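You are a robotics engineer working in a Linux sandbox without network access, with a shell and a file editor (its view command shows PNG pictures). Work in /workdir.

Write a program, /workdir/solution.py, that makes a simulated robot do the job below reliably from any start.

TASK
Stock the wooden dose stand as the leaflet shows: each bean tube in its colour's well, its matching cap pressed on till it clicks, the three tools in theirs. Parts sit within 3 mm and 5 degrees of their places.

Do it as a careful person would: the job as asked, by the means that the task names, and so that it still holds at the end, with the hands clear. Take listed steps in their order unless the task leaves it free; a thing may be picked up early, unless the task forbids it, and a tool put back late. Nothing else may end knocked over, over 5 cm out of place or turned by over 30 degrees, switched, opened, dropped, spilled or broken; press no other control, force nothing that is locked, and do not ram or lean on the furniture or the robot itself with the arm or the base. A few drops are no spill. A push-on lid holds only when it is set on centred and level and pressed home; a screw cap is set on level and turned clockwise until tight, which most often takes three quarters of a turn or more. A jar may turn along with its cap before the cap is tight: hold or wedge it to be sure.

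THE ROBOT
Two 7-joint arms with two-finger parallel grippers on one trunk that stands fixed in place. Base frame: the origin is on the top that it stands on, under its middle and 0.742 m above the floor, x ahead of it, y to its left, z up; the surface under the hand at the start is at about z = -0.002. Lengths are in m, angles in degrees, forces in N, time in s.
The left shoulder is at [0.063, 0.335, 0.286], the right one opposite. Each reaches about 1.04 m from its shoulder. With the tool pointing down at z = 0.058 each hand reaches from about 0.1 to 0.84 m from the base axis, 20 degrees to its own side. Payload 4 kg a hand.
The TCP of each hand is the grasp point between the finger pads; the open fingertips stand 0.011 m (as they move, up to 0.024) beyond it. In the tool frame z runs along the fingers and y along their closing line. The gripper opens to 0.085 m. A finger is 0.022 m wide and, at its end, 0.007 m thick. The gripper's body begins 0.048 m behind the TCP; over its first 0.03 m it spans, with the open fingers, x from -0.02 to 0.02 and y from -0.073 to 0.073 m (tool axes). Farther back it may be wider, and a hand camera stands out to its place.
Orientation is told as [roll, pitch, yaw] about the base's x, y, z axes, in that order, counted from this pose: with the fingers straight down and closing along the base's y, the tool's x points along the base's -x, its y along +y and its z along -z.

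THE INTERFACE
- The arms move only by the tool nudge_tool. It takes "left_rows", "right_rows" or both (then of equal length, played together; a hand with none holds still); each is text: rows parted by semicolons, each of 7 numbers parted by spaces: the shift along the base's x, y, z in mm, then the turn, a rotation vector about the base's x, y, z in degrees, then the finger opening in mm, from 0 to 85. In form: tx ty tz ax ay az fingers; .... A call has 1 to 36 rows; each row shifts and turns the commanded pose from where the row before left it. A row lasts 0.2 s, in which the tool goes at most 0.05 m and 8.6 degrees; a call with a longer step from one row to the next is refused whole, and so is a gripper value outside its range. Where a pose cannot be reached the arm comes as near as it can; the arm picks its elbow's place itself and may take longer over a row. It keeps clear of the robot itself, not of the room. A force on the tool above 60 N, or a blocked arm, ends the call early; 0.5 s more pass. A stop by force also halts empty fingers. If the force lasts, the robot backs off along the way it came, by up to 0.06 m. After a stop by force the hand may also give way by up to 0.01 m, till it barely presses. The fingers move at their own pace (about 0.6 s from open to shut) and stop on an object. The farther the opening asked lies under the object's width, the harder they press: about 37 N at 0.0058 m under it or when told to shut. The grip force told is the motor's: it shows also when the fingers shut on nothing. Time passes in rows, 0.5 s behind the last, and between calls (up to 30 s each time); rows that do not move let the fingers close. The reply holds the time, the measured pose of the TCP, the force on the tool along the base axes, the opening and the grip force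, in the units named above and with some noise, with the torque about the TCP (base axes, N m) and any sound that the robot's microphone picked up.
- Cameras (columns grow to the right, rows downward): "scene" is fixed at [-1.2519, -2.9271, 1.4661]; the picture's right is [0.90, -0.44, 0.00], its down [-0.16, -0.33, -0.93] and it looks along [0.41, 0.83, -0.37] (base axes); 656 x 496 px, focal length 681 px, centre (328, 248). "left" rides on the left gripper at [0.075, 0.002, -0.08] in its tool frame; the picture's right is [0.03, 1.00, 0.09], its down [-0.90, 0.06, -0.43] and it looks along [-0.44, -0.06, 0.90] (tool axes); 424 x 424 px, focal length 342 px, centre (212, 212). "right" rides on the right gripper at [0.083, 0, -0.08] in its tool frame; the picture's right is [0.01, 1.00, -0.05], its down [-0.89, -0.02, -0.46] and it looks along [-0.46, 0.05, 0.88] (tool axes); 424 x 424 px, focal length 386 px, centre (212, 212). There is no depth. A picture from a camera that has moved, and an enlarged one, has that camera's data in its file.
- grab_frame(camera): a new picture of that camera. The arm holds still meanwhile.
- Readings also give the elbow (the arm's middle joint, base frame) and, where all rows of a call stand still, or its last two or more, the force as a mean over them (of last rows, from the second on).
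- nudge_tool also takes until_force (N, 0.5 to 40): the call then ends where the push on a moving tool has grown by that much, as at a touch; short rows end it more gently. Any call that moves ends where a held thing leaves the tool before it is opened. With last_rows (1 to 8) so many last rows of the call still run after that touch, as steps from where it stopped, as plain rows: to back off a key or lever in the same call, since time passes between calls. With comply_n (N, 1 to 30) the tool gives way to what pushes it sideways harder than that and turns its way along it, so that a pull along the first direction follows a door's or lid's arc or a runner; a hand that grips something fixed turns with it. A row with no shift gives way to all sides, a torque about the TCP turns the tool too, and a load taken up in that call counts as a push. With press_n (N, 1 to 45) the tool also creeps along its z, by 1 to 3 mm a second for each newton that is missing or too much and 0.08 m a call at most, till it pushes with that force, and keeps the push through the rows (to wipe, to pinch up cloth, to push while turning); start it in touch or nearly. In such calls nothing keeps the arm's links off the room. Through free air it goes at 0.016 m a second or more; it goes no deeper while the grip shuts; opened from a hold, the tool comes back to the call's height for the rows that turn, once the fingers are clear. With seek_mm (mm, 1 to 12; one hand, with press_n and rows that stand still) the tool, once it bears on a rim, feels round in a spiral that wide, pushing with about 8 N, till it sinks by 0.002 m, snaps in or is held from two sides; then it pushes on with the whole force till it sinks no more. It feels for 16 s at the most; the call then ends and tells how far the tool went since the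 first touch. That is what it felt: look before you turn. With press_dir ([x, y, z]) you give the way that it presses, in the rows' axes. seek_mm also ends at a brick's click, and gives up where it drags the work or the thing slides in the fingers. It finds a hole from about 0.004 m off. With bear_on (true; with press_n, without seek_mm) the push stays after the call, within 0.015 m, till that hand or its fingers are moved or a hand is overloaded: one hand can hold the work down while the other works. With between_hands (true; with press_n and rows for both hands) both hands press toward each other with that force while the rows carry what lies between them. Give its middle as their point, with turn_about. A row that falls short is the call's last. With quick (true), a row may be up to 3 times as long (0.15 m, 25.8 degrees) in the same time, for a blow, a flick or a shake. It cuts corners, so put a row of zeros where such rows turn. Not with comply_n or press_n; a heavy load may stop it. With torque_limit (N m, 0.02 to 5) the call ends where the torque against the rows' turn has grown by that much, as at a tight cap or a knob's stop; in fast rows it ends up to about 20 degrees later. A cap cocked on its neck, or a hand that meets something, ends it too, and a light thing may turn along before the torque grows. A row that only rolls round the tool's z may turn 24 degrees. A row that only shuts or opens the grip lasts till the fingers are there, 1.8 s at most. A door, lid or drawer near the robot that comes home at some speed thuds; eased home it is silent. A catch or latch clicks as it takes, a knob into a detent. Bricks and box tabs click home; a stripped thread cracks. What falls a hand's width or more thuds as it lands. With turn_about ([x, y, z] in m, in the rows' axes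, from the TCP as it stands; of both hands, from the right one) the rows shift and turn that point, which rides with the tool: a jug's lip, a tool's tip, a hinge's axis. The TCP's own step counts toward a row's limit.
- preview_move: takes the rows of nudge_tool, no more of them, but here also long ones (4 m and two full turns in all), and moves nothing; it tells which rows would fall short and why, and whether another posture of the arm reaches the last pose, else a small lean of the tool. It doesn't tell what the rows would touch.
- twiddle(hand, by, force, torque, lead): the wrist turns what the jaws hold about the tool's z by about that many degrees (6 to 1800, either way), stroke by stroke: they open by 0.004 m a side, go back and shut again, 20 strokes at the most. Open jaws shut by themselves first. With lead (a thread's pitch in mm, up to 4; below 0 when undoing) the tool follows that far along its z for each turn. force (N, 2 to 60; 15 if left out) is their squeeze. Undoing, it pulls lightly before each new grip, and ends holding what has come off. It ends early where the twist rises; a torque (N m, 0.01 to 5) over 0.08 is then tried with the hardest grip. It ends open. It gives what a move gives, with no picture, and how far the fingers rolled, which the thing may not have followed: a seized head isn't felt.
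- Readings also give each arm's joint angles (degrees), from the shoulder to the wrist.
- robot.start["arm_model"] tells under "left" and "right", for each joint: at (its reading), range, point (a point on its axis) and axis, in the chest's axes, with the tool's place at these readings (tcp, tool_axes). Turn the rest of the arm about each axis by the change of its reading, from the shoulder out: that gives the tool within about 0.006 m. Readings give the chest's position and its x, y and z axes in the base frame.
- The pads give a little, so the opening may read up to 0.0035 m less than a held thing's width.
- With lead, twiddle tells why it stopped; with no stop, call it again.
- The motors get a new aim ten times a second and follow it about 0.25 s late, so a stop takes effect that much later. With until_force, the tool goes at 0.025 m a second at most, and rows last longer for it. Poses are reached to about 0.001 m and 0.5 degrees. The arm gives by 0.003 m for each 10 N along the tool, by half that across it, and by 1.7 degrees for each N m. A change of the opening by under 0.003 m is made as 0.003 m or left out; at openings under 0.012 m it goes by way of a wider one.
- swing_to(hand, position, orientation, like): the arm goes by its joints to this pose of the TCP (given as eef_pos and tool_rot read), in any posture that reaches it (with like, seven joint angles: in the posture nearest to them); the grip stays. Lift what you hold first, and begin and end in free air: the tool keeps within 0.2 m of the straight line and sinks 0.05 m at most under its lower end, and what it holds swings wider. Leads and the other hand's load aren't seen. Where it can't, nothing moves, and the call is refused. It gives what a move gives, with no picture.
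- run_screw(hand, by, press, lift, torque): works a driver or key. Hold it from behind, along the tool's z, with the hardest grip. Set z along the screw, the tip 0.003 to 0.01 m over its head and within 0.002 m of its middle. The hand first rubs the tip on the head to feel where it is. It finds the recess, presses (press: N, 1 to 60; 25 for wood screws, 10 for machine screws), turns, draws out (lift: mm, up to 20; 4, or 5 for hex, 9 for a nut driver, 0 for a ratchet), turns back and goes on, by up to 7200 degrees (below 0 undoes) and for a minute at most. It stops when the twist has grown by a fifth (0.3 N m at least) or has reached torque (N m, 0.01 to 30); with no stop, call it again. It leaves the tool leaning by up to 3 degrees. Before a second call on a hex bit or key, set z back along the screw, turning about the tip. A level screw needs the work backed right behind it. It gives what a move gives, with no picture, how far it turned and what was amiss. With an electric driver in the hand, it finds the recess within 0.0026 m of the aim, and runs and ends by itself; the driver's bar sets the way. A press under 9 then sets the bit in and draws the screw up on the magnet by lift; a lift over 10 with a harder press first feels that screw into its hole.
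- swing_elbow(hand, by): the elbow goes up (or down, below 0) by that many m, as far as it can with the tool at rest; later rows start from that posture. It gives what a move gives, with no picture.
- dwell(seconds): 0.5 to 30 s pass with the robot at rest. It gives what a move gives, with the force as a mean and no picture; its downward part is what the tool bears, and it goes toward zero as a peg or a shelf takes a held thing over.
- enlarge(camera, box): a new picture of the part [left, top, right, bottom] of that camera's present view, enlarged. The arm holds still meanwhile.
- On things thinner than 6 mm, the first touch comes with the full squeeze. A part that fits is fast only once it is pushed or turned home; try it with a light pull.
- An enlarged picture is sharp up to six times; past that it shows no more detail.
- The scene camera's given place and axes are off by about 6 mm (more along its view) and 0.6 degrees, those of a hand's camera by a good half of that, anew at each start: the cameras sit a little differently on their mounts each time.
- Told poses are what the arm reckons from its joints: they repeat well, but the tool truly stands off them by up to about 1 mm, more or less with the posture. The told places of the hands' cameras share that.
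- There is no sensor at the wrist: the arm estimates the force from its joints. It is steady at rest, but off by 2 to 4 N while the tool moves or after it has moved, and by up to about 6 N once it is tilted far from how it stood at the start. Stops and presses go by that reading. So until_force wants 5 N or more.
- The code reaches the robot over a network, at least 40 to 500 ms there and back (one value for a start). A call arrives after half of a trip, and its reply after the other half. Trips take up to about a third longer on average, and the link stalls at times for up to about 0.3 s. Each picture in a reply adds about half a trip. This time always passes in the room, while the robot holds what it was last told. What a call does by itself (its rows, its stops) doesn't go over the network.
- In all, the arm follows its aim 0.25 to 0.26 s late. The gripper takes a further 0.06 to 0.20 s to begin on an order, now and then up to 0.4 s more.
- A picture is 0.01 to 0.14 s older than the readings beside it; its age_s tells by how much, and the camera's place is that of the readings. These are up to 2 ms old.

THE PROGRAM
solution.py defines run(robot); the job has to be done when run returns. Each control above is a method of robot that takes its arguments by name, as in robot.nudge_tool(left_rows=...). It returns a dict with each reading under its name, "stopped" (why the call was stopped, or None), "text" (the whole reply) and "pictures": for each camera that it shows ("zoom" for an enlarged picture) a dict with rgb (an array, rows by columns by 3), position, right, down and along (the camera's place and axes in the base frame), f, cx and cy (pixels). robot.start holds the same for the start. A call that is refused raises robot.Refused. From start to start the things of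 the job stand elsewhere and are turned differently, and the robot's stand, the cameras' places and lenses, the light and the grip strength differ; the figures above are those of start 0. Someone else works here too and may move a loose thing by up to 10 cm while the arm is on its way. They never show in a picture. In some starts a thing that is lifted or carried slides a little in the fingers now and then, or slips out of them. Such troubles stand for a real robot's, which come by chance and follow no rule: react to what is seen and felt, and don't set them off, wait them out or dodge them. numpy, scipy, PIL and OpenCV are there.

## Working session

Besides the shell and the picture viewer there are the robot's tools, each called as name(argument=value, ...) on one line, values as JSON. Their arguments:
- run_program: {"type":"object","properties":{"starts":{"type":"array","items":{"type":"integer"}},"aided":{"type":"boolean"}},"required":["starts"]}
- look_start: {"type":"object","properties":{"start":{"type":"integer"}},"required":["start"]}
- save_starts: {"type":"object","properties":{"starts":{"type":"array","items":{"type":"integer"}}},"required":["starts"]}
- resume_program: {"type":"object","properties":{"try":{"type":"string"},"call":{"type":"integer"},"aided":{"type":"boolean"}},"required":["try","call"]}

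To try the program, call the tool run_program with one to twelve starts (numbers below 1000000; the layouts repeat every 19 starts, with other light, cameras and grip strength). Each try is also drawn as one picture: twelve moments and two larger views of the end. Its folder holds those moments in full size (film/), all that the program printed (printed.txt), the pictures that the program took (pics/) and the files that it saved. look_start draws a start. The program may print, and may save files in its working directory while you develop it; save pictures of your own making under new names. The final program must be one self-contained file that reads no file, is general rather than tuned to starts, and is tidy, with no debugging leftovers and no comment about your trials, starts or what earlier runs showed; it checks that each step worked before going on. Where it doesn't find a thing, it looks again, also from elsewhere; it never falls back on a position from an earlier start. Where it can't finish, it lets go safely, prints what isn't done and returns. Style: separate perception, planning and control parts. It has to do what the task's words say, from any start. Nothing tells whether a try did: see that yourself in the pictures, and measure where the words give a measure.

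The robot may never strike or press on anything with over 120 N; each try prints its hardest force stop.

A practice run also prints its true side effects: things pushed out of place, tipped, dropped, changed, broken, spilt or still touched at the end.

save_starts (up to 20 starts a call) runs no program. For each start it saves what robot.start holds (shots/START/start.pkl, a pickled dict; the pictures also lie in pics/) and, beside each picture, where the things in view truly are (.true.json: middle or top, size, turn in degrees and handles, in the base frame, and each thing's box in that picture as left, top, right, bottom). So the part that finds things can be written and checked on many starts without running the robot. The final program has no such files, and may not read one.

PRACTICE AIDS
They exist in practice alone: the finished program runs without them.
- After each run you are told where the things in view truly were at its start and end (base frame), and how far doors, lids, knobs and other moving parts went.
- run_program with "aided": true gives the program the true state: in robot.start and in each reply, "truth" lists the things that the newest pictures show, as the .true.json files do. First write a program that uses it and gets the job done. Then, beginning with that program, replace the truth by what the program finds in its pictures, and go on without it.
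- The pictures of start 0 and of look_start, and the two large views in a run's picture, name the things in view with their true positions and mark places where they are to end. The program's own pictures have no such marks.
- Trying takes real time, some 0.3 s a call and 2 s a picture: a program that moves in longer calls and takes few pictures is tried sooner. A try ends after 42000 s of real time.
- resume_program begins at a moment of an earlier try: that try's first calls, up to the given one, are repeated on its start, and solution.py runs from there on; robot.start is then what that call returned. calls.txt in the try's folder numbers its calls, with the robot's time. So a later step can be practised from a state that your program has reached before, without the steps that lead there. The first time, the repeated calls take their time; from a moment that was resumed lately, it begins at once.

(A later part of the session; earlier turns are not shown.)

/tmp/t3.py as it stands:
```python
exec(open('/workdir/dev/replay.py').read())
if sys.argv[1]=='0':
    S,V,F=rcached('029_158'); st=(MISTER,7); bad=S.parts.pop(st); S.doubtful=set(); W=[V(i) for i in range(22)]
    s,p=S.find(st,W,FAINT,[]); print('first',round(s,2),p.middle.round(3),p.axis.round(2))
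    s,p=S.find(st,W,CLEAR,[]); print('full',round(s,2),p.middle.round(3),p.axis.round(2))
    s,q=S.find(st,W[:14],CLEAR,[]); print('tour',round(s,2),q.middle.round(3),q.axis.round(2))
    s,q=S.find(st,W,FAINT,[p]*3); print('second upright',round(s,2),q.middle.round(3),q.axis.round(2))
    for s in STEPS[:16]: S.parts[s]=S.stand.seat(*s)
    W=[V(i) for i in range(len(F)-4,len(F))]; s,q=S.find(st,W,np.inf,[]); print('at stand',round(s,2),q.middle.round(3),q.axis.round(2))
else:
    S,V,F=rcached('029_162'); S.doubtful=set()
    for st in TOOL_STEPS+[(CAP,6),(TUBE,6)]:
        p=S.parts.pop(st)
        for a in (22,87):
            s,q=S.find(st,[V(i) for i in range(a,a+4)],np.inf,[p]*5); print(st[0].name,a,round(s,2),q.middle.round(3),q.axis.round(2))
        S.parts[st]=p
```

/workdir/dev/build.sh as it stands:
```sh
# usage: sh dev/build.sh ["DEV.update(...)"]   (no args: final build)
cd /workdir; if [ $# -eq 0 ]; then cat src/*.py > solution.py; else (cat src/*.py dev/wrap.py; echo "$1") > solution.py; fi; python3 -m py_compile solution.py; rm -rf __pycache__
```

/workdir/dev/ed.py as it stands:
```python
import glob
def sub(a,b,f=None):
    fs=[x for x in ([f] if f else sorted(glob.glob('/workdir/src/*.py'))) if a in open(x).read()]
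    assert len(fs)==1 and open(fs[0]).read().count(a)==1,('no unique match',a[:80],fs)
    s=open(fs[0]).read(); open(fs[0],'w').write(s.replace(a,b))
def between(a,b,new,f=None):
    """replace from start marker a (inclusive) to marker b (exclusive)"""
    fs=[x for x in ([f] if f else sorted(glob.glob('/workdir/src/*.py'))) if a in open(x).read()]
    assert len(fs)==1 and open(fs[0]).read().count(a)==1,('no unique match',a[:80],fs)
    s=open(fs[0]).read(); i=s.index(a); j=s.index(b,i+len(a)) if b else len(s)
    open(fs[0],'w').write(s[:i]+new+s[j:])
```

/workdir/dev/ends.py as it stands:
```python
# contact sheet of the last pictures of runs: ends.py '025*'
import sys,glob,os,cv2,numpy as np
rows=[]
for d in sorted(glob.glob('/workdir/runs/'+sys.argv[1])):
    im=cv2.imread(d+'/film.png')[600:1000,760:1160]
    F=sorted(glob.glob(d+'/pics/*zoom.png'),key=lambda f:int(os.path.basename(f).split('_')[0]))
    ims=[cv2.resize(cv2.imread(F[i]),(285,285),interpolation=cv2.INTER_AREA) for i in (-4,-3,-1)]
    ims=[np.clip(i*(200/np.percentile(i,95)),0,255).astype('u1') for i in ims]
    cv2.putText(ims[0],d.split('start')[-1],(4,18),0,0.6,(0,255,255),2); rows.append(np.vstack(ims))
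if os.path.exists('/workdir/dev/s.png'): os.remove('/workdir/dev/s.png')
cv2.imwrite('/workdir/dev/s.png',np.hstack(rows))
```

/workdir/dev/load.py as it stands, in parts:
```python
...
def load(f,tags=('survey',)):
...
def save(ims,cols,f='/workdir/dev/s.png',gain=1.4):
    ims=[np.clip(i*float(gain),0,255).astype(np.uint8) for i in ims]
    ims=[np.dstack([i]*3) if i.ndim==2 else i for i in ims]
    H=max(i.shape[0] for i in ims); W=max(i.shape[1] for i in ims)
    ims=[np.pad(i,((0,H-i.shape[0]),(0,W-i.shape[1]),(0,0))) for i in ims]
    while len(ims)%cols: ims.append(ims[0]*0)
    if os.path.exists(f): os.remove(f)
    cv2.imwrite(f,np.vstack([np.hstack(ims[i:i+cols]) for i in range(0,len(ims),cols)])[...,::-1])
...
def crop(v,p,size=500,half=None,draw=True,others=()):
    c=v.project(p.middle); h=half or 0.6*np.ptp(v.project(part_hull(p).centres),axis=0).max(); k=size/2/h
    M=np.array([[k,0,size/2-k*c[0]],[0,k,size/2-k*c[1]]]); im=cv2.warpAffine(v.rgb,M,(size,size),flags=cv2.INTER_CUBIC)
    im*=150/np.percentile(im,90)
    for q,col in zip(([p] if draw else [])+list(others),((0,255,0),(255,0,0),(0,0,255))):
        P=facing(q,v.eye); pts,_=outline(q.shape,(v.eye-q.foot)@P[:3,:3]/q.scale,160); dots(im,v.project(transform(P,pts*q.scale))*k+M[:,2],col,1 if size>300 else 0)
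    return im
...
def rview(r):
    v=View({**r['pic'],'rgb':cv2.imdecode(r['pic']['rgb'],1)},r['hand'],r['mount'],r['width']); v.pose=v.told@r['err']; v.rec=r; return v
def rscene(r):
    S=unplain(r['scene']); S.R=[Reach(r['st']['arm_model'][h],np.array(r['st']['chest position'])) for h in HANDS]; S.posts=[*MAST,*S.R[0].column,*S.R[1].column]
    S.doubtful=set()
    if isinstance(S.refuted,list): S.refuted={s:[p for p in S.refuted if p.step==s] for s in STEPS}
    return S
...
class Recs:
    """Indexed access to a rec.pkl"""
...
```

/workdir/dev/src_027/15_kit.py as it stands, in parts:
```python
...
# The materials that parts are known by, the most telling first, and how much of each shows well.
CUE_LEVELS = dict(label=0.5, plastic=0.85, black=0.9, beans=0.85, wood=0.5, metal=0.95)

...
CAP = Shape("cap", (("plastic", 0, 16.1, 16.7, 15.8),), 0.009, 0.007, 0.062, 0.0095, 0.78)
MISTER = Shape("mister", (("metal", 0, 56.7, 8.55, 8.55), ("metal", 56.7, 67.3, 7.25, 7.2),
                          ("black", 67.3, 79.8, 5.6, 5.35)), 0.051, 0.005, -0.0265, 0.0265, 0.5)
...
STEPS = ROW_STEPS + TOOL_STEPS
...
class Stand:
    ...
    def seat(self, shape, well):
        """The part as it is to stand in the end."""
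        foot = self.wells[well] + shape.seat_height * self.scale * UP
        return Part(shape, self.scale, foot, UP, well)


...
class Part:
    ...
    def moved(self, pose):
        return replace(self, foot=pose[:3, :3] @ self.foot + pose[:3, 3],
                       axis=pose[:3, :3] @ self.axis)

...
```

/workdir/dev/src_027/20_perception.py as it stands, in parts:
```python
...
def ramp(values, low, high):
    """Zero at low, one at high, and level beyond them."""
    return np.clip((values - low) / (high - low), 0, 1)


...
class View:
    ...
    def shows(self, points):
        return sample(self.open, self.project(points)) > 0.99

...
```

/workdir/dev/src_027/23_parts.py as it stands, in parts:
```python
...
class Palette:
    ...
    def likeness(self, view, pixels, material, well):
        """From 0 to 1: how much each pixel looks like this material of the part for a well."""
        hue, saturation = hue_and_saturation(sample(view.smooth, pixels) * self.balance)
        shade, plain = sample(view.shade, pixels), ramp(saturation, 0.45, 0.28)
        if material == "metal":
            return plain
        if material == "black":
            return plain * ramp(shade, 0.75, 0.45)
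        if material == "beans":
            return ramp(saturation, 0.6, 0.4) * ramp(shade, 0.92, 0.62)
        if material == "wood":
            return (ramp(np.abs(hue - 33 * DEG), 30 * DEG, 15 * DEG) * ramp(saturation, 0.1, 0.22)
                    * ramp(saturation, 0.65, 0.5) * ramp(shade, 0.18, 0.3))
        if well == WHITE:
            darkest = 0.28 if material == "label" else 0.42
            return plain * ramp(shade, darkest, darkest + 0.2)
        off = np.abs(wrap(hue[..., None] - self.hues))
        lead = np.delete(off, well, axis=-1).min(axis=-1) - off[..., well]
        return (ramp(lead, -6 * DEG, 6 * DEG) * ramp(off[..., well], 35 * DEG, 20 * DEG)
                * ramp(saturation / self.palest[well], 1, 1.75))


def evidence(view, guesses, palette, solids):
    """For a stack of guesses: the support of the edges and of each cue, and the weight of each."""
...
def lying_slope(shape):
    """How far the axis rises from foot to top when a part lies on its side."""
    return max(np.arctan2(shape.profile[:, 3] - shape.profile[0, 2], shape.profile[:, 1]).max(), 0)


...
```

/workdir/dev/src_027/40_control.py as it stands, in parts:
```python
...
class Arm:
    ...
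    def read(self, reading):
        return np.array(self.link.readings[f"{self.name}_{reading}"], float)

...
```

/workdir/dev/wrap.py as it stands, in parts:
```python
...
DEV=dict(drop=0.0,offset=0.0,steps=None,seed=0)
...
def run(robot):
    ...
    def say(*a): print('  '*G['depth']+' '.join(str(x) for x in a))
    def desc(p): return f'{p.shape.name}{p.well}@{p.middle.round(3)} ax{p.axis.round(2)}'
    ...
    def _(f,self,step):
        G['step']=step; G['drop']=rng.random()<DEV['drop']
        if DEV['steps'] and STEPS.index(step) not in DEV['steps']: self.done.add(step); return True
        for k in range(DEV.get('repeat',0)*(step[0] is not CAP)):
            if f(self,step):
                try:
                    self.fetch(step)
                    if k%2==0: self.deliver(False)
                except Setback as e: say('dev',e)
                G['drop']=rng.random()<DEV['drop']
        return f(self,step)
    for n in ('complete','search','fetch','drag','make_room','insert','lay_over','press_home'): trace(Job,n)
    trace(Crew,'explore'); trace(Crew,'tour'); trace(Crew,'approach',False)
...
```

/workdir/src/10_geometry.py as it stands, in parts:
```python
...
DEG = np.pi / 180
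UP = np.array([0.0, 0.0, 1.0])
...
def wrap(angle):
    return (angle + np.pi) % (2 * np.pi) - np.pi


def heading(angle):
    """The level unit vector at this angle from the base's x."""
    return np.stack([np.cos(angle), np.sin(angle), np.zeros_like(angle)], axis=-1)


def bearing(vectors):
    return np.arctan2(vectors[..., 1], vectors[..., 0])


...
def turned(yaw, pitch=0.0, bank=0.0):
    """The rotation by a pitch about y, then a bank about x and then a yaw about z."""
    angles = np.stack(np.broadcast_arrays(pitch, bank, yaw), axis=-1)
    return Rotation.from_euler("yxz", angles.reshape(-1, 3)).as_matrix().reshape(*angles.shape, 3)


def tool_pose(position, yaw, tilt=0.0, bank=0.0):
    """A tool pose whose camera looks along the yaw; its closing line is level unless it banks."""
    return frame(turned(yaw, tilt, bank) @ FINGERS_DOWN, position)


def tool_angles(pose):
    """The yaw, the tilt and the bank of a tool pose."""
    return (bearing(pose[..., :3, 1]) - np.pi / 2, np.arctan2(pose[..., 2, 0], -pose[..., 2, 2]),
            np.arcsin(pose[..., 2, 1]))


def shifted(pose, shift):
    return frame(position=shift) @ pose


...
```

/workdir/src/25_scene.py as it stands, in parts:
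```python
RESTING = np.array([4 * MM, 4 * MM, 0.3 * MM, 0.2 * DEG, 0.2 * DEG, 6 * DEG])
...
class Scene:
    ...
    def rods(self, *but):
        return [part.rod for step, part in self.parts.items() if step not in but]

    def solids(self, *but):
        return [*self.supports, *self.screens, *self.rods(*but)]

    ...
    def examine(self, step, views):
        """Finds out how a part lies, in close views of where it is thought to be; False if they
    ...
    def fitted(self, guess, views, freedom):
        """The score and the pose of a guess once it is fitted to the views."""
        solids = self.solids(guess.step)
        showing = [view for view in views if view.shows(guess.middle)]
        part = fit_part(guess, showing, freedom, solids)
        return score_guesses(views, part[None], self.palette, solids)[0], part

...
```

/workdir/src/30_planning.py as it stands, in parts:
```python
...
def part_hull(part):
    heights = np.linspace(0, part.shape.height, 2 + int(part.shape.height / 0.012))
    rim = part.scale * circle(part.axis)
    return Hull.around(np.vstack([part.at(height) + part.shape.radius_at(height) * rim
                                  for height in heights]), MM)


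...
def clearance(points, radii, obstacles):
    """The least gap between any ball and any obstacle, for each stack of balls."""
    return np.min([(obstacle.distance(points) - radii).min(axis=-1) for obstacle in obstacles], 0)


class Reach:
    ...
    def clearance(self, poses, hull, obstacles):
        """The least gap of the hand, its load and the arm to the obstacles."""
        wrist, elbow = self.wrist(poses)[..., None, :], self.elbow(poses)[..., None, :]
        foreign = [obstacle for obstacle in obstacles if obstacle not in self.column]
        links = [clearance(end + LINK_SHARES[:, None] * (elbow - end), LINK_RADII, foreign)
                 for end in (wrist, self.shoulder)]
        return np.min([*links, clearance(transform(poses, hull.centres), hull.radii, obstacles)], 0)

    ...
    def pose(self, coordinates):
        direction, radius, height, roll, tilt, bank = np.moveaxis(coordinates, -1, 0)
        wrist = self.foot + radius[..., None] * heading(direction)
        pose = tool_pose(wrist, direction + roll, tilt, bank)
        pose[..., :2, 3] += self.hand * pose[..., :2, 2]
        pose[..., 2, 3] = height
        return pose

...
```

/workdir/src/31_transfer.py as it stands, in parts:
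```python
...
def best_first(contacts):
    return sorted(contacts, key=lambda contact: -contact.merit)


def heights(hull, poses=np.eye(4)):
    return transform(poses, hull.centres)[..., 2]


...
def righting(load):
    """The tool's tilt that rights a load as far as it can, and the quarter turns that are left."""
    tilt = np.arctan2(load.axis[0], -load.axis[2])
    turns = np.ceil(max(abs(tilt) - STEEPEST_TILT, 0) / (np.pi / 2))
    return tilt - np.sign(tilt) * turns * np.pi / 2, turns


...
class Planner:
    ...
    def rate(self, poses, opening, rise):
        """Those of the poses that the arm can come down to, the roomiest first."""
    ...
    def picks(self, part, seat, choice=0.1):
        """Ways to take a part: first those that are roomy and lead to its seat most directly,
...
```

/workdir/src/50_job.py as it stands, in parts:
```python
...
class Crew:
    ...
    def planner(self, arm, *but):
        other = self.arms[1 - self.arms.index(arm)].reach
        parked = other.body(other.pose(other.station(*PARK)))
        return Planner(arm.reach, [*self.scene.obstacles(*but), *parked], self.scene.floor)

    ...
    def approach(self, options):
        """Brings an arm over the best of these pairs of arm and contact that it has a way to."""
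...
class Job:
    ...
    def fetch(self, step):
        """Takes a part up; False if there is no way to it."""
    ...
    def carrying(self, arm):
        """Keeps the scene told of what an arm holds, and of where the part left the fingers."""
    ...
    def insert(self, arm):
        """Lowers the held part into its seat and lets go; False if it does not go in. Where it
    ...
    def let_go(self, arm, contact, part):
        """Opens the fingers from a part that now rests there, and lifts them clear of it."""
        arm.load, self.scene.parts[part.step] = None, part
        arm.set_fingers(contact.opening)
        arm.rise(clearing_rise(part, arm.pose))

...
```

```bash
cd /workdir && cat > /tmp/e4.py <<'E'
import sys; sys.path.insert(0,'/workdir/dev')
from ed import *
sub('wood=0.5, metal=0.95)','wood=0.5, metal=0.95, alloy=0.85)')
sub('''(("metal", 0, 56.7, 8.55, 8.55), ("metal", 56.7, 67.3, 7.25, 7.2),''','''(("alloy", 0, 56.7, 8.55, 8.55), ("alloy", 56.7, 67.3, 7.25, 7.2),''')
sub('''        if material == "black":''','''        if material == "alloy":
            return plain * ramp(shade, 0.32, 0.52)
        if material == "black":''')
sub('''        return f(self,step)
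    for n in''','''        for k in range(DEV.get('topple',{}).get(STEPS.index(step),0)):
            home=G.setdefault(('home',step),self.scene.parts[step].foot if step in self.scene.parts else None)
            if k and not f(self,step): break
            try: topple(self,step,home)
            except Setback as e: say('dev',e)
        return f(self,step)
    def topple(self,step,home):
        # lays the part down on a spot where the best way to it banks or drags
        S=self.scene
        while S.doubtful: self.examine(min(S.doubtful,key=STEPS.index))
        if step not in S.parts or not self.fetch(step): return
        arm=self.crew.active; load=arm.load; seat=S.stand.seat(*step); P=self.crew.planner(arm); ways=[]
        with self.carrying(arm):
            for _ in range(4000):
                tilt=righting(load)[0]+rng.choice([-1,1])*35*DEG; m=home+rng.uniform(0,0.16)*heading(rng.uniform(0,7))
                R=tool_pose(np.zeros(3),rng.uniform(0,7),tilt); q=load.moved(R); pose=shifted(R,np.r_[(m-q.foot)[:2],S.floor+0.003-heights(part_hull(q)).min()]); q=load.moved(pose)
                ax=turned(bearing(q.axis),np.pi/2-lying_slope(q.shape))[:,2]; l=replace(q,axis=ax,foot=q.foot+0.01*heading(bearing(ax))); l=replace(l,foot=l.foot+(S.floor-heights(part_hull(l)).min())*UP)
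                g=clearance(part_hull(l).centres,0,P.obstacles)
                if not 0.012<g<0.04 or clearance(part_hull(q).centres,0,P.obstacles)<0.008 or clearance(part_hull(l).centres,0,S.rods())<0.03: continue
                w=P.rate(pose[None],2*(load.radius+0.005),0.05)
                if not w or w[0].merit<0.8: continue
                pk=best_first([c for a in self.crew.arms for c in self.crew.planner(a).picks(l,seat)]); hard=not pk or abs(tool_angles(pk[0].pose)[2])>0.05
                ways.append((arm,replace(w[0],merit=w[0].merit+2*hard)))
                if hard or len(ways)>14: break
            way=self.crew.approach(ways)
            if way is None: return
            say('DEVTOPPLE',desc(load.moved(way.pose))); self.let_go(arm,way,arm.load.moved(arm.pose)); S.doubtful.add(step)
    for n in''','/workdir/dev/wrap.py')
E
grep -q alloy src/15_kit.py || python3 /tmp/e4.py; grep -n '"metal"' src/2*.py; sh dev/two.sh /tmp/t3.py | grep -v "^cap\|^tube\|^brush\|^funnel"; sh dev/build.sh "DEV.update(limit=2400,steps=[0,14,16],topple={0:1,14:4,16:1})"; awk 'length>100' src/*.py
```

```text
src/23_parts.py:119:        if material == "metal":
first 0.62 [0.392 0.388 0.041] [-0. -0.  1.]
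full 0.62 [0.392 0.388 0.041] [-0. -0.  1.]
tour 0.64 [0.392 0.388 0.041] [-0. -0.  1.]
second upright 0.54 [0.3   0.069 0.042] [-0.1   0.99  0.01]
at stand 0.45 [0.415 0.312 0.027] [-0.94  0.35  0.  ]
mister 22 0.48 [0.37  0.318 0.059] [0. 0. 1.]
mister 87 0.55 [0.132 0.439 0.007] [-0.97 -0.24 -0.  ]
        """The wrist's bearing and radius, and the tool's height, roll (near this), tilt and bank."""
    """The banks and openings with which the fingers may come down round a part, and their cost. Over
```

```bash
cd /workdir && cat > /tmp/e5.py <<'E'
import sys; sys.path.insert(0,'/workdir/dev')
from ed import *
sub('''"""The wrist's bearing and radius, and the tool's height, roll (near this), tilt and bank."""''','''"""The wrist's bearing and radius; the tool's height, roll (near this), tilt and bank."""''')
sub('''    """The banks and openings with which the fingers may come down round a part, and their cost. Over
    a lying part they may bank as far as still lets them reach past its axis."""''','''    """The banks and openings with which the fingers may come down round a part, and their cost.
    Over a lying part they may bank as far as still lets them reach past its axis."""''')
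E
python3 /tmp/e5.py; awk 'length>100' src/*.py; sh dev/build.sh "DEV.update(limit=2400,steps=[0,14,16],topple={0:1,14:4,16:1})"; rm -rf runs/029_start{156,157,160,161}/pics.keep; python3 dev/ends.py '029*'
```

```text
(no output)
```

View /workdir/dev/s.png

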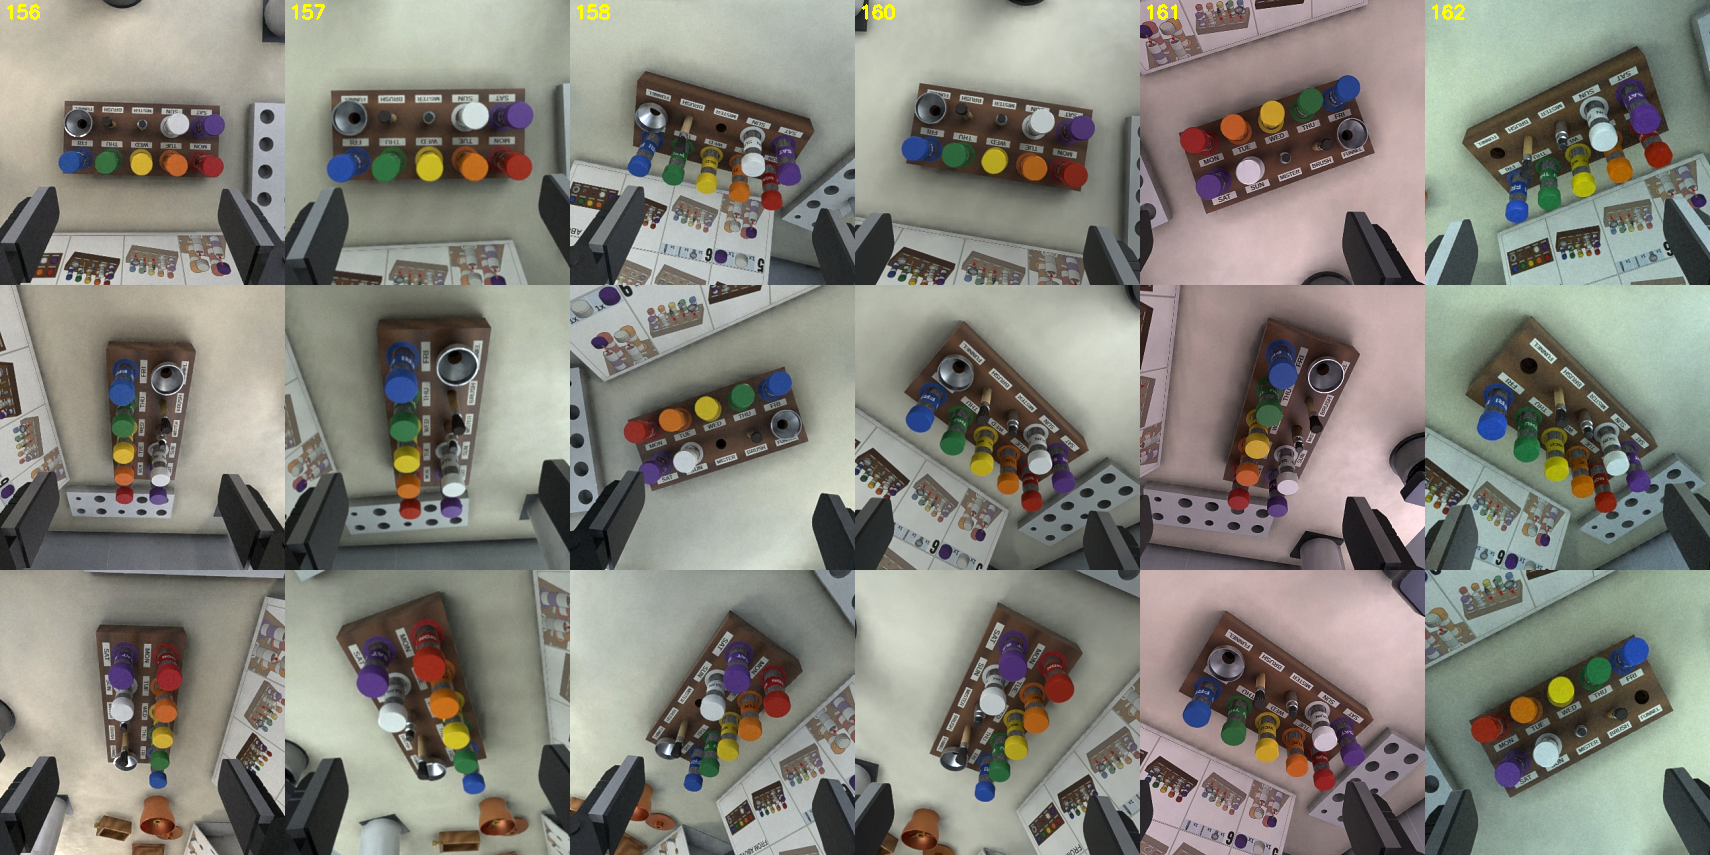

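run_program(starts=[158,162,156,140,151], aided=true)

```text
start 158: the program ran to its end; ended at 2046 s after 1487 calls; force stops 0; side effects: none; picture: runs/032_start158/film.png
truly, at the start (base frame, m): bean tube middle [0.473, -0.031, 0.046], turned 180.0 degrees; bean tube middle [0.447, 0.189, 0.046], turned 31.0 degrees; bean tube middle [0.241, 0.172, 0.046], turned -30.0 degrees; bean tube middle [0.186, 0.181, 0.046], turned -173.0 degrees; bean tube middle [0.27, 0.247, 0.046], turned 151.0 degrees; bean tube middle [0.431, 0.446, 0.046], turned 158.0 degrees; bean mister middle [0.391, 0.388, 0.042], turned 27.0 degrees; grinder brush middle [0.492, 0.327, 0.054], turned -131.0 degrees; tube cap middle [0.46, -0.218, 0.005], turned -60.0 degrees; tube cap middle [0.373, -0.136, 0.005], turned 0.0 degrees; tube cap middle [0.462, -0.105, 0.005], turned 64.0 degrees; tube holder middle [0.389, 0.361, 0.008], turned -94.0 degrees; leaflet middle [0.626, 0.067, 0.138], turned -79.0 degrees; copper hopper middle [0.398, -0.286, 0.029], turned -80.0 degrees; dose stand middle [0.354, 0.081, 0.017], turned -84.0 degrees
truly, at the end (base frame, m): bean tube middle [0.379, 0.191, 0.058], turned -70.0 degrees; bean tube middle [0.447, 0.189, 0.046], turned 31.0 degrees; bean tube middle [0.241, 0.172, 0.046], turned -30.0 degrees; bean tube middle [0.186, 0.181, 0.046], turned -173.0 degrees; bean tube middle [0.272, 0.246, 0.046], turned 152.0 degrees; bean tube middle [0.356, 0.262, 0.046], turned 11.0 degrees; bean tube middle [0.431, 0.446, 0.046], turned 158.0 degrees; bean mister middle [0.329, 0.078, 0.05], turned -148.0 degrees; grinder brush middle [0.492, 0.327, 0.054], turned -131.0 degrees; dosing funnel middle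 [0.342, -0.028, 0.044], turned -179.0 degrees; tube cap middle [0.251, -0.113, 0.005], turned 50.0 degrees; tube cap middle [0.46, -0.218, 0.005], turned -60.0 degrees; tube cap middle [0.259, -0.168, 0.005], turned 95.0 degrees; tube cap middle [0.244, 0.002, 0.005], turned 89.0 degrees; tube cap middle [0.177, 0.125, 0.005], turned -94.0 degrees; tube cap middle [0.373, -0.136, 0.005], turned 0.0 degrees

start 162: the program ran to its end; ended at 2335 s after 1589 calls; force stops 0; side effects: none; picture: runs/032_start162/film.png
truly, at the start (base frame, m): bean tube middle [0.458, 0.179, 0.047], turned 8.0 degrees; bean tube middle [0.445, 0.105, 0.047], turned 136.0 degrees; bean tube middle [0.38, 0.395, 0.047], turned -88.0 degrees; bean tube middle [0.43, 0.41, 0.047], turned -58.0 degrees; bean tube middle [0.534, 0.31, 0.047], turned 116.0 degrees; bean tube middle [0.125, 0.239, 0.047], turned 20.0 degrees; bean tube middle [0.159, 0.126, 0.047], turned -39.0 degrees; bean mister middle [0.37, 0.318, 0.043], turned -24.0 degrees; grinder brush middle [0.481, 0.279, 0.056], turned -19.0 degrees; dosing funnel middle [0.244, 0.378, 0.022], turned -154.0 degrees; tube cap middle [0.218, -0.23, 0.006], turned -21.0 degrees; tube cap middle [0.456, -0.014, 0.006], turned -148.0 degrees; tube cap middle [0.474, -0.242, 0.006], turned 89.0 degrees; tube cap middle [0.353, -0.159, 0.006], turned -140.0 degrees; tube cap middle [0.155, -0.313, 0.006], turned 143.0 degrees; tube cap middle [0.282, -0.254, 0.006], turned -52.0 degrees
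truly, at the end (base frame, m): bean tube middle [0.364, 0.124, 0.06], turned -165.0 degrees; bean tube middle [0.445, 0.105, 0.047], turned 136.0 degrees; bean tube middle [0.38, 0.395, 0.047], turned -88.0 degrees; bean tube middle [0.43, 0.41, 0.047], turned -58.0 degrees; bean tube middle [0.534, 0.31, 0.047], turned 116.0 degrees; bean tube middle [0.124, 0.239, 0.047], turned 20.0 degrees; bean tube middle [0.159, 0.126, 0.047], turned -39.0 degrees; bean mister middle [0.31, 0.012, 0.052], turned 90.0 degrees; grinder brush middle [0.481, 0.279, 0.056], turned -19.0 degrees; dosing funnel middle [0.319, -0.096, 0.045], turned -86.0 degrees; tube cap middle [0.218, -0.23, 0.006], turned -21.0 degrees; tube cap middle [0.456, -0.014, 0.006], turned -148.0 degrees; tube cap middle [0.474, -0.242, 0.006], turned 89.0 degrees; tube cap middle [0.353, -0.159, 0.006], turned -140.0 degrees; tube cap middle [0.155, -0.313, 0.006], turned 143.0 degrees; tube cap middle [0.159, -0.032, 0.006], turned -178.0 degrees

start 156: the program ran to its end; ended at 2797 s after 1898 calls; force stops 0; side effects: none; picture: runs/032_start156/film.png
truly, at the start (base frame, m): bean tube middle [0.323, 0.225, 0.048], turned -53.0 degrees; bean tube middle [0.16, 0.376, 0.048], turned -97.0 degrees; bean tube middle [0.438, 0.064, 0.048], turned -176.0 degrees; bean tube middle [0.425, 0.334, 0.054], turned -133.0 degrees; bean tube middle [0.519, 0.406, 0.048], turned -176.0 degrees; bean tube middle [0.149, 0.295, 0.048], turned -176.0 degrees; bean tube middle [0.439, 0.419, 0.048], turned -5.0 degrees; bean mister middle [0.372, 0.334, 0.044], turned -141.0 degrees; grinder brush middle [0.477, 0.28, 0.057], turned -13.0 degrees; dosing funnel middle [0.342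, 0.402, 0.022], turned 142.0 degrees; tube cap middle [0.172, -0.023, 0.007], turned 26.0 degrees; tube cap middle [0.429, -0.044, 0.007], turned -36.0 degrees; tube cap middle [0.368, -0.185, 0.007], turned -56.0 degrees; tube cap middle [0.523, -0.265, 0.007], turned -36.0 degrees; tube cap middle [0.084, -0.166, 0.007], turned 74.0 degrees; leaflet middle [0.597, 0.015, 0.136], turned -89.0 degrees
truly, at the end (base frame, m): bean tube middle [0.353, 0.151, 0.061], turned 178.0 degrees; bean tube middle [0.16, 0.376, 0.048], turned -97.0 degrees; bean tube middle [0.438, 0.064, 0.048], turned -176.0 degrees; bean tube middle [0.425, 0.334, 0.054], turned -133.0 degrees; bean tube middle [0.519, 0.406, 0.048], turned -176.0 degrees; bean tube middle [0.149, 0.295, 0.048], turned -176.0 degrees; bean tube middle [0.439, 0.419, 0.048], turned -5.0 degrees; bean mister middle [0.372, 0.334, 0.044], turned -141.0 degrees; grinder brush middle [0.477, 0.28, 0.057], turned -13.0 degrees; dosing funnel middle [0.181, 0.472, 0.016], turned 154.0 degrees; tube cap middle [0.172, -0.023, 0.007], turned 26.0 degrees; tube cap middle [0.429, -0.044, 0.007], turned -36.0 degrees; tube cap middle [0.368, -0.185, 0.007], turned -56.0 degrees; tube cap middle [0.211, -0.16, 0.007], turned -162.0 degrees; tube cap middle [0.523, -0.265, 0.007], turned -36.0 degrees; tube cap middle [0.084, -0.166, 0.007], turned 74.0 degrees

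start 140: the program ran to its end; ended at 2787 s after 1838 calls; force stops 0; side effects: none; picture: runs/032_start140/film.png
truly, at the start (base frame, m): bean tube middle [0.091, 0.119, 0.047], turned 157.0 degrees; bean tube middle [0.592, 0.257, 0.047], turned -53.0 degrees; bean tube middle [0.47, 0.017, 0.047], turned 9.0 degrees; bean tube middle [0.473, 0.185, 0.047], turned -23.0 degrees; bean tube middle [0.327, 0.397, 0.047], turned 159.0 degrees; bean tube middle [0.187, 0.146, 0.047], turned -52.0 degrees; bean mister middle [0.402, 0.333, 0.042], turned -142.0 degrees; grinder brush middle [0.507, 0.271, 0.056], turned -144.0 degrees; dosing funnel middle [0.66, 0.36, 0.02], turned 30.0 degrees; tube cap middle [0.449, -0.208, 0.004], turned 149.0 degrees; tube cap middle [0.339, -0.257, 0.004], turned 180.0 degrees; tube cap middle [0.514, -0.269, 0.004], turned 2.0 degrees; tube cap middle [0.241, -0.194, 0.004], turned -23.0 degrees; tube cap middle [0.304, -0.189, 0.004], turned 61.0 degrees; tube cap middle [0.272, -0.241, 0.004], turned -69.0 degrees; tube holder middle [0.4, 0.306, 0.007], turned -94.0 degrees
truly, at the end (base frame, m): bean tube middle [0.398, 0.129, 0.059], turned -92.0 degrees; bean tube middle [0.592, 0.257, 0.047], turned -53.0 degrees; bean tube middle [0.47, 0.017, 0.047], turned 9.0 degrees; bean tube middle [0.473, 0.185, 0.047], turned -23.0 degrees; bean tube middle [0.218, -0.001, 0.047], turned -74.0 degrees; bean tube middle [0.325, 0.397, 0.047], turned 159.0 degrees; bean tube middle [0.187, 0.146, 0.047], turned -52.0 degrees; bean mister middle [0.336, 0.016, 0.051], turned 33.0 degrees; grinder brush middle [0.507, 0.271, 0.056], turned -144.0 degrees; dosing funnel middle [0.339, -0.096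, 0.044], turned 160.0 degrees; tube cap middle [0.449, -0.208, 0.004], turned 149.0 degrees; tube cap middle [0.339, -0.257, 0.004], turned 180.0 degrees; tube cap middle [0.514, -0.269, 0.004], turned 2.0 degrees; tube cap middle [0.241, -0.194, 0.004], turned -23.0 degrees; tube cap middle [0.143, -0.064, 0.004], turned -26.0 degrees; tube cap middle [0.304, -0.189, 0.004], turned 61.0 degrees

start 151: the program ran to its end; ended at 2944 s after 2057 calls; force stops 0; side effects: none; picture: runs/032_start151/film.png
truly, at the start (base frame, m): bean tube middle [0.251, 0.184, 0.05], turned -58.0 degrees; bean tube middle [0.562, 0.259, 0.05], turned -94.0 degrees; bean tube middle [0.188, 0.04, 0.05], turned -171.0 degrees; bean tube middle [0.492, 0.093, 0.05], turned -101.0 degrees; bean tube middle [0.463, 0.387, 0.05], turned -51.0 degrees; bean tube middle [0.391, 0.393, 0.05], turned 166.0 degrees; bean tube middle [0.124, 0.204, 0.05], turned -103.0 degrees; bean mister middle [0.392, 0.299, 0.045], turned -41.0 degrees; grinder brush middle [0.506, 0.251, 0.059], turned -169.0 degrees; dosing funnel middle [0.322, 0.376, 0.023], turned 88.0 degrees; tube cap middle [0.213, -0.187, 0.006], turned 62.0 degrees; tube cap middle [0.341, -0.256, 0.006], turned 10.0 degrees; tube cap middle [0.225, -0.074, 0.006], turned -157.0 degrees; tube cap middle [0.284, -0.281, 0.006], turned -19.0 degrees; tube cap middle [0.498, -0.247, 0.006], turned 137.0 degrees; tube cap middle [0.477, -0.055, 0.006], turned -103.0 degrees
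truly, at the end (base frame, m): bean tube middle [0.388, 0.119, 0.063], turned -168.0 degrees; bean tube middle [0.562, 0.259, 0.05], turned -94.0 degrees; bean tube middle [0.188, 0.04, 0.05], turned -171.0 degrees; bean tube middle [0.492, 0.093, 0.05], turned -101.0 degrees; bean tube middle [0.463, 0.387, 0.05], turned -51.0 degrees; bean tube middle [0.391, 0.393, 0.05], turned 166.0 degrees; bean tube middle [0.114, 0.212, 0.05], turned -90.0 degrees; bean mister middle [0.33, 0.002, 0.054], turned 65.0 degrees; grinder brush middle [0.506, 0.251, 0.059], turned -169.0 degrees; dosing funnel middle [0.337, -0.11, 0.047], turned 52.0 degrees; tube cap middle [0.213, -0.187, 0.006], turned 62.0 degrees; tube cap middle [0.341, -0.256, 0.006], turned 10.0 degrees; tube cap middle [0.225, -0.074, 0.006], turned -157.0 degrees; tube cap middle [0.284, -0.281, 0.006], turned -19.0 degrees; tube cap middle [0.498, -0.247, 0.006], turned 137.0 degrees; tube cap middle [0.477, -0.055, 0.006], turned -103.0 degrees
```

```bash
cd /workdir && rm -rf runs/032*/pics runs/029_start{156,157,160,161}/pics; cat > dev/tp.py <<'E'
import sys,glob,re
for f in sorted(glob.glob('/workdir/runs/'+sys.argv[1]+'/log.txt')):
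    print('==',f.split('/')[-2]); out=''
    for l in open(f):
        s=l.strip()
        if s.startswith('DEVTOPPLE'): out+='\n T:'+s.split()[1].split('@')[0]
        elif s.startswith(('SURVEY','END','Traceback','Keyboard','Not done')): out+='\n'+s[:150]
        elif s.startswith(('fetch','drag','make_room','insert','lay_over','search','tour')): out+=' '+s[0].upper() if '->' not in s else '-'
        elif s.startswith('approach ->') and '[' in s:
            a=[int(float(x)) for x in s.split('[')[1].split(']')[0].split()]
            if abs(a[2])>2: out+=f'(b{a[2]})'
        elif re.match(r'(\w+ )?(tube|cap|funnel|mister|brush):|dev ',s): out+=' <'+s.split(': ')[-1][:22]+'>'
        elif s.startswith('TEXT') and 'heard' not in s: out+=' {'+s[6:70]+'}'
    print(out)
E
python3 dev/tp.py '032*'
```

```text
== 032_start140
 T
SURVEY corner [0.75  0.462] 1.5 leaf 2 hold 1 missing [] doubt [] off {} F
 T:tube0 F(b-14) I F
 T:funnel9 F(b21) {'stopped in row 4 (left hand): the held thing left the tool; the} <it slipped out of the > S F(b-21) I- L F I F
 T:funnel9 F I- L F {'stopped in row 4 (right hand): the held thing left the tool; th} <it slipped out of the > S F(b21) I- L F {'stopped in row 4 (right hand): the held thing left the tool; th} <it slipped out of the > S F I F
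 T:funnel9 F- D F- D F- D F- D F I- L F I F
 T:funnel9 F I- L F I F
 T:mister7 F I- L F I
END calls 1838 swings 520 pics 178 cpu 374 real 2296 MB 549
== 032_start151
 T
SURVEY corner [0.725 0.459] 3.5 leaf 2 hold 1 missing [] doubt [] off {'cap6': 56} F
 T:tube0 F I- L F I F
 T:funnel9 F(b-21) I F
 T:funnel9 F- D F I F
 T:funnel9 F(b21) I- L F I F
 T:funnel9 F I F
 T:mister7 F I- L F I S T S T S T S
Traceback (most recent call last):
KeyboardInterrupt: dev limit
END calls 2057 swings 547 pics 239 cpu 471 real 2418 MB 550
== 032_start156
 T
SURVEY corner [0.708 0.472] -1.0 leaf 2 hold 1 missing [] doubt [] off {} F
 T:tube0 F I- L F I F
 T:funnel9 F- D <the fingertips did not> F- D F- D F(b-21) I- L F I F
 T:funnel9 F I- L F I- L F I F
 T:funnel9 F- D- M- <there is no way to tak> F- D- M- <there is no way to tak> F- D- M- <there is no way to tak> T S T F- D- M- <there is no way to tak> F- D- M- <there is no way to tak> F- D- M- <there is no way to tak> T
Traceback (most recent call last):
KeyboardInterrupt: dev limit
END calls 1898 swings 528 pics 223 cpu 579 real 2401 MB 550
== 032_start158
 T
SURVEY corner [0.692 0.551] 6.0 leaf 2 hold 1 missing [] doubt [] off {} F
 T:tube0 F I- L F I F
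 T:funnel9 F- D F I- L F I- L F I F
 T:funnel9 F I F
 T:funnel9 F I F
 T:funnel9 F I F
 T:mister7 F I- L F I
END calls 1487 swings 422 pics 136 cpu 287 real 1756 MB 550
== 032_start162
 T
SURVEY corner [0.687 0.477] 4.5 leaf 2 hold 1 missing [] doubt ['tube3'] off {} F
 T:tube0 F I- L F <it is not where it was> F I F
 T:funnel9 F- D F(b24) I- L F I F
 T:funnel9 F- D F- D F- D F- D F- D <the fingertips did not> F(b21) I F
 T:funnel9 F I F
 T:funnel9 F(b21) I F
 T:mister7 F- D F I
END calls 1589 swings 423 pics 159 cpu 319 real 1891 MB 550
```

```bash
cd /workdir && tail -n 62 runs/032_start151/log.txt | grep -v "swing\|drift\|File\|\^\^" | cut -c1-170 | head -32; echo; grep -B6 -A1 "left the tool" runs/032_start140/log.txt | grep -v "swing\|drift" | cut -c1-170; echo; grep -A14 "DEVTOPPLE funnel" runs/032_start156/log.txt | tail -15 | cut -c1-170
```

```text
    examine mister7 v157-160 True 0.53 mister7@[0.377 0.207 0.021] ax[-0.97  0.05 -0.24] true-seen [ -46.8 -204.6   33. ] tilt 0
  examine tube6 v161-164 True 1.27 tube6@[0.114 0.212 0.05 ] ax[-0. -0.  1.] true-seen [0.3 0.3 0.1] tilt 0
  examine mister7 v165-168 False 0.39
  search mister7 t=2176/1804
    find v169-172 0.52 mister7@[0.506 0.263 0.102] ax[-0.13 -0.89  0.44] true-seen [-176.4 -261.   -47.8] tilt 0 9s
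    examine mister7 v173-176 False 0.38
    find v169-172 0.35 mister7@[0.508 0.234 0.084] ax[-0.19  0.07  0.98] true-seen [-178.  -231.9  -29.6] tilt 0 9s
    tour t=2306/1908
    find v177-190 0.56 mister7@[0.291 0.106 0.048] ax[-0.08  1.    0.  ] true-seen [  38.5 -104.3    5.7] tilt 0 12s
    examine mister7 v191-194 True 0.69 mister7@[0.373 0.209 0.017] ax[-0.99 -0.1   0.07] true-seen [ -43.1 -207.    36.8] tilt 0
  examine mister7 v195-198 False 0.37
  search mister7 t=2479/2049
    find v199-202 0.42 mister7@[0.509 0.232 0.03 ] ax[1.   0.04 0.  ] true-seen [-178.9 -230.1   24.4] tilt 0 9s
    examine mister7 v203-206 False 0.41
    find v199-202 0.42 mister7@[0.508 0.234 0.085] ax[-0.2   0.03  0.98] true-seen [-177.8 -232.   -30.5] tilt 0 9s
    examine mister7 v207-210 False 0.37
    find v199-202 0.35 mister7@[0.375 0.224 0.052] ax[ 0.58  0.34 -0.74] true-seen [ -45.1 -221.8    2.5] tilt 0 9s
    tour t=2661/2202
    find v211-224 0.61 mister7@[0.292 0.106 0.049] ax[-0.07  1.    0.  ] true-seen [  38.  -104.     5.5] tilt 0 12s
    examine mister7 v225-228 True 0.53 mister7@[0.376 0.205 0.025] ax[-0.93  0.11 -0.34] true-seen [ -46.5 -202.6   29.5] tilt 0
  examine mister7 v229-232 False 0.43
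  search mister7 t=2837/2345
    find v233-236 0.42 mister7@[0.302 0.436 0.006] ax[ 1.    0.01 -0.  ] true-seen [  28.4 -434.    47.7] tilt 0 9s
    examine mister7 v237-238 True 0.68 mister7@[0.364 0.362 0.065] ax[-0.29 -0.41  0.87] true-seen [ -33.9 -359.7  -10.8] tilt 0
Traceback (most recent call last):

  DEVTOPPLE funnel9@[0.568 0.418 0.024] ax[ 0.05 -0.57  0.82]
  examine funnel9 v38-41 True 0.86 funnel9@[0.575 0.38  0.014] ax[ 0.18 -0.92  0.34] true-seen [0.3 0.2 0.3] tilt 70
  examine funnel9 v42-45 True 0.85 funnel9@[0.575 0.38  0.014] ax[ 0.19 -0.92  0.34] true-seen [0.4 0.1 0.3] tilt 70
  fetch funnel9 t=626/503
    approach -> left [-267.    2.   21.] m-1.79 o0.076
    follow funnel9 v46-46 True 0.83 moved [ 0.3  0.2 -0. ] true-seen [ 0.1 -0.   0.4] tilt 70 [ 0.201 -0.919  0.338]
    TEXT ['stopped in row 4 (left hand): the held thing left the tool; the commanded pose is now the measured one'] F [-1.1, 0.1, 0.9]
funnel: it slipped out of the fingers
--
    approach -> left [66. 32. -0.] m2.09 o0.057
    feel True off [ 0.2 -1.1 34.7]
  examine funnel9 v74-77 True 1.03 funnel9@[ 0.234 -0.372  0.014] ax[0.34 0.88 0.34] true-seen [0.2 0.1 0.2] tilt 70
  fetch funnel9 t=1200/984
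    approach -> right [-111.  -36.   -0.] m0.83 o0.067
    follow funnel9 v78-78 True 1.09 moved [0.2 0.4 0.3] true-seen [ 0.  -0.2 -0. ] tilt 70 [0.335 0.88  0.338]
    TEXT ['stopped in row 4 (right hand): the held thing left the tool; the commanded pose is now the measured one'] F [0.3, -5.0, 0.4]
funnel: it slipped out of the fingers
--
    approach -> left [54.  7.  0.] m2.05 o0.057
    feel True off [ 0.3 -0.2 34.4]
  examine funnel9 v88-91 True 1.04 funnel9@[ 0.192 -0.397  0.014] ax[0.5  0.8  0.34] true-seen [0.  0.4 0.3] tilt 70
  fetch funnel9 t=1416/1137
    approach -> right [-122.  -36.   -0.] m0.71 o0.067
    follow funnel9 v92-92 True 1.08 moved [0.2 0.7 0.3] true-seen [-0.1 -0.3  0. ] tilt 70 [0.491 0.802 0.34 ]
    TEXT ['stopped in row 4 (right hand): the held thing left the tool; the commanded pose is now the measured one'] F [1.3, -2.1, 2.0]
funnel: it slipped out of the fingers

  DEVTOPPLE funnel9@[0.322 0.422 0.027] ax[-0.25 -0.52  0.82]
  examine funnel9 v98-101 True 0.96 funnel9@[0.181 0.472 0.016] ax[-0.9  -0.28  0.34] true-seen [ 0.4  0.1 -0.2] tilt 70
  examine funnel9 v102-105 True 0.97 funnel9@[0.181 0.472 0.016] ax[-0.9  -0.27  0.34] true-seen [ 0.1  0.3 -0.4] tilt 70
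  fetch funnel9 t=1597/1373
    approach -> 
  fetch -> False
  drag funnel9 t=1597/1374
    approach -> 
  drag -> False
  make_room funnel9 t=1597/1383
  make_room -> False
funnel: there is no way to take it
  examine funnel9 v106-109 True 1.02 funnel9@[0.181 0.472 0.016] ax[-0.9  -0.27  0.33] true-seen [-0.  -0.  -0.2] tilt 70
  fetch funnel9 t=1634/1412
    approach -> 
```

```bash
cd /workdir && grep -h "left the tool" runs/0[12]*/log.txt | grep -o "row [0-9]*" | sort | uniq -c | sort -rn | head -5; grep -c "left the tool" runs/0[12]*/log.txt | grep -v ":0" | cut -c6- | tr '\n' ' '; echo; grep -B7 "examine mister7 v157" runs/032_start151/log.txt | cut -c1-150; cat > /tmp/t5.py <<'E'
exec(open('/workdir/dev/load.py').read())
ims=[]
for n,I in (('032_151',range(148,157)),('032_158',range(-4,0)),('032_162',range(-4,0)),('032_140',range(-4,0))):
    R=Recs(n); S=rscene(R[I[0]%len(R)]); S.parts.pop((MISTER,7),0); p=S.stand.seat(MISTER,7); W=[rview(R[i%len(R)]) for i in I]
    for v in W:
        if v.shows(p.middle):
            s,w=evidence(v,p[None],S.palette,S.solids()); print(n,v.rec['n'],v.rec['tag'][-14:],(s/(w+1e-9)).ravel().round(2),w.ravel().round(2)); ims.append(crop(v,p,200,draw=False))
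    print(S.fitted(p,W[-4:],RESTING)[0])
save(ims,9,gain=1.2)
E
python3 /tmp/t5.py
```

```text
      4 row 11
      4 row 1
      3 row 7
      3 row 4
      3 row 3
013_start0/log.txt:2 014_start25/log.txt:2 014_start33/log.txt:2 016_start21/log.txt:5 018_start45/log.txt:1 019_start51/log.txt:3 023_start56/log.txt:1 023_start73/log.txt:1 024_start76/log.txt:2 024_start79/log.txt:1 024_start81/log.txt:3 
    examine mister7 v135-138 False 0.43
    find v131-134 0.32 mister7@[0.317 0.021 0.069] ax[ 0.43 -0.65  0.63] true-seen [ 12.6 -18.8 -14.8] tilt 0 9s
    tour t=1952/1610
    follow tube6 v139-152 False 1.28 moved [0. 0. 0.] true-seen [-9.5  8.   0.1] tilt 0 
    find v139-152 0.92 mister7@[0.113 0.216 0.039] ax[0. 0. 1.] true-seen [ 216.7 -214.    15.2] tilt 0 1s
    examine mister7 v153-156 False 0.50
    find v139-152 0.59 mister7@[0.292 0.107 0.048] ax[-0.02  1.    0.  ] true-seen [  37.6 -105.1    5.6] tilt 0 16s
    examine mister7 v157-160 True 0.53 mister7@[0.377 0.207 0.021] ax[-0.97  0.05 -0.24] true-seen [ -46.8 -204.6   33. ] tilt 0
032_151 148 te/search/tour [0.53 0.86 0.85] [0.83 0.58 0.9 ]
032_151 149 te/search/tour [0.46 0.99 0.71] [0.83 0.58 0.9 ]
032_151 150 te/search/tour [0.37 0.97 0.36] [0.77 0.68 0.8 ]
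032_151 151 te/search/tour [0.36 0.81 0.37] [0.77 0.68 0.7 ]
0.0
032_158 132  [0.51 1.   0.6 ] [0.77 0.7  0.7 ]
032_158 133  [0.74 1.   0.73] [0.88 0.53 0.71]
032_158 134  [0.29 1.   0.34] [0.77 0.75 0.6 ]
032_158 135  [0.59 1.   0.53] [0.77 0.7  0.7 ]
0.6169055726238137
032_162 155  [0.5  1.   0.57] [0.79 0.75 0.7 ]
032_162 156  [0.77 0.98 0.98] [0.9  0.47 0.52]
032_162 157  [0.46 0.91 0.13] [0.77 0.7  0.7 ]
032_162 158  [0.41 1.   0.37] [0.79 0.75 0.7 ]
0.5383647405979232
032_140 174  [0.43 1.   0.67] [0.79 0.75 0.7 ]
032_140 175  [0.48 1.   0.37] [0.77 0.7  0.7 ]
032_140 176  [0.71 1.   0.66] [0.88 0.53 0.71]
032_140 177  [0.33 1.   0.47] [0.77 0.7  0.7 ]
0.5722236587435289
```

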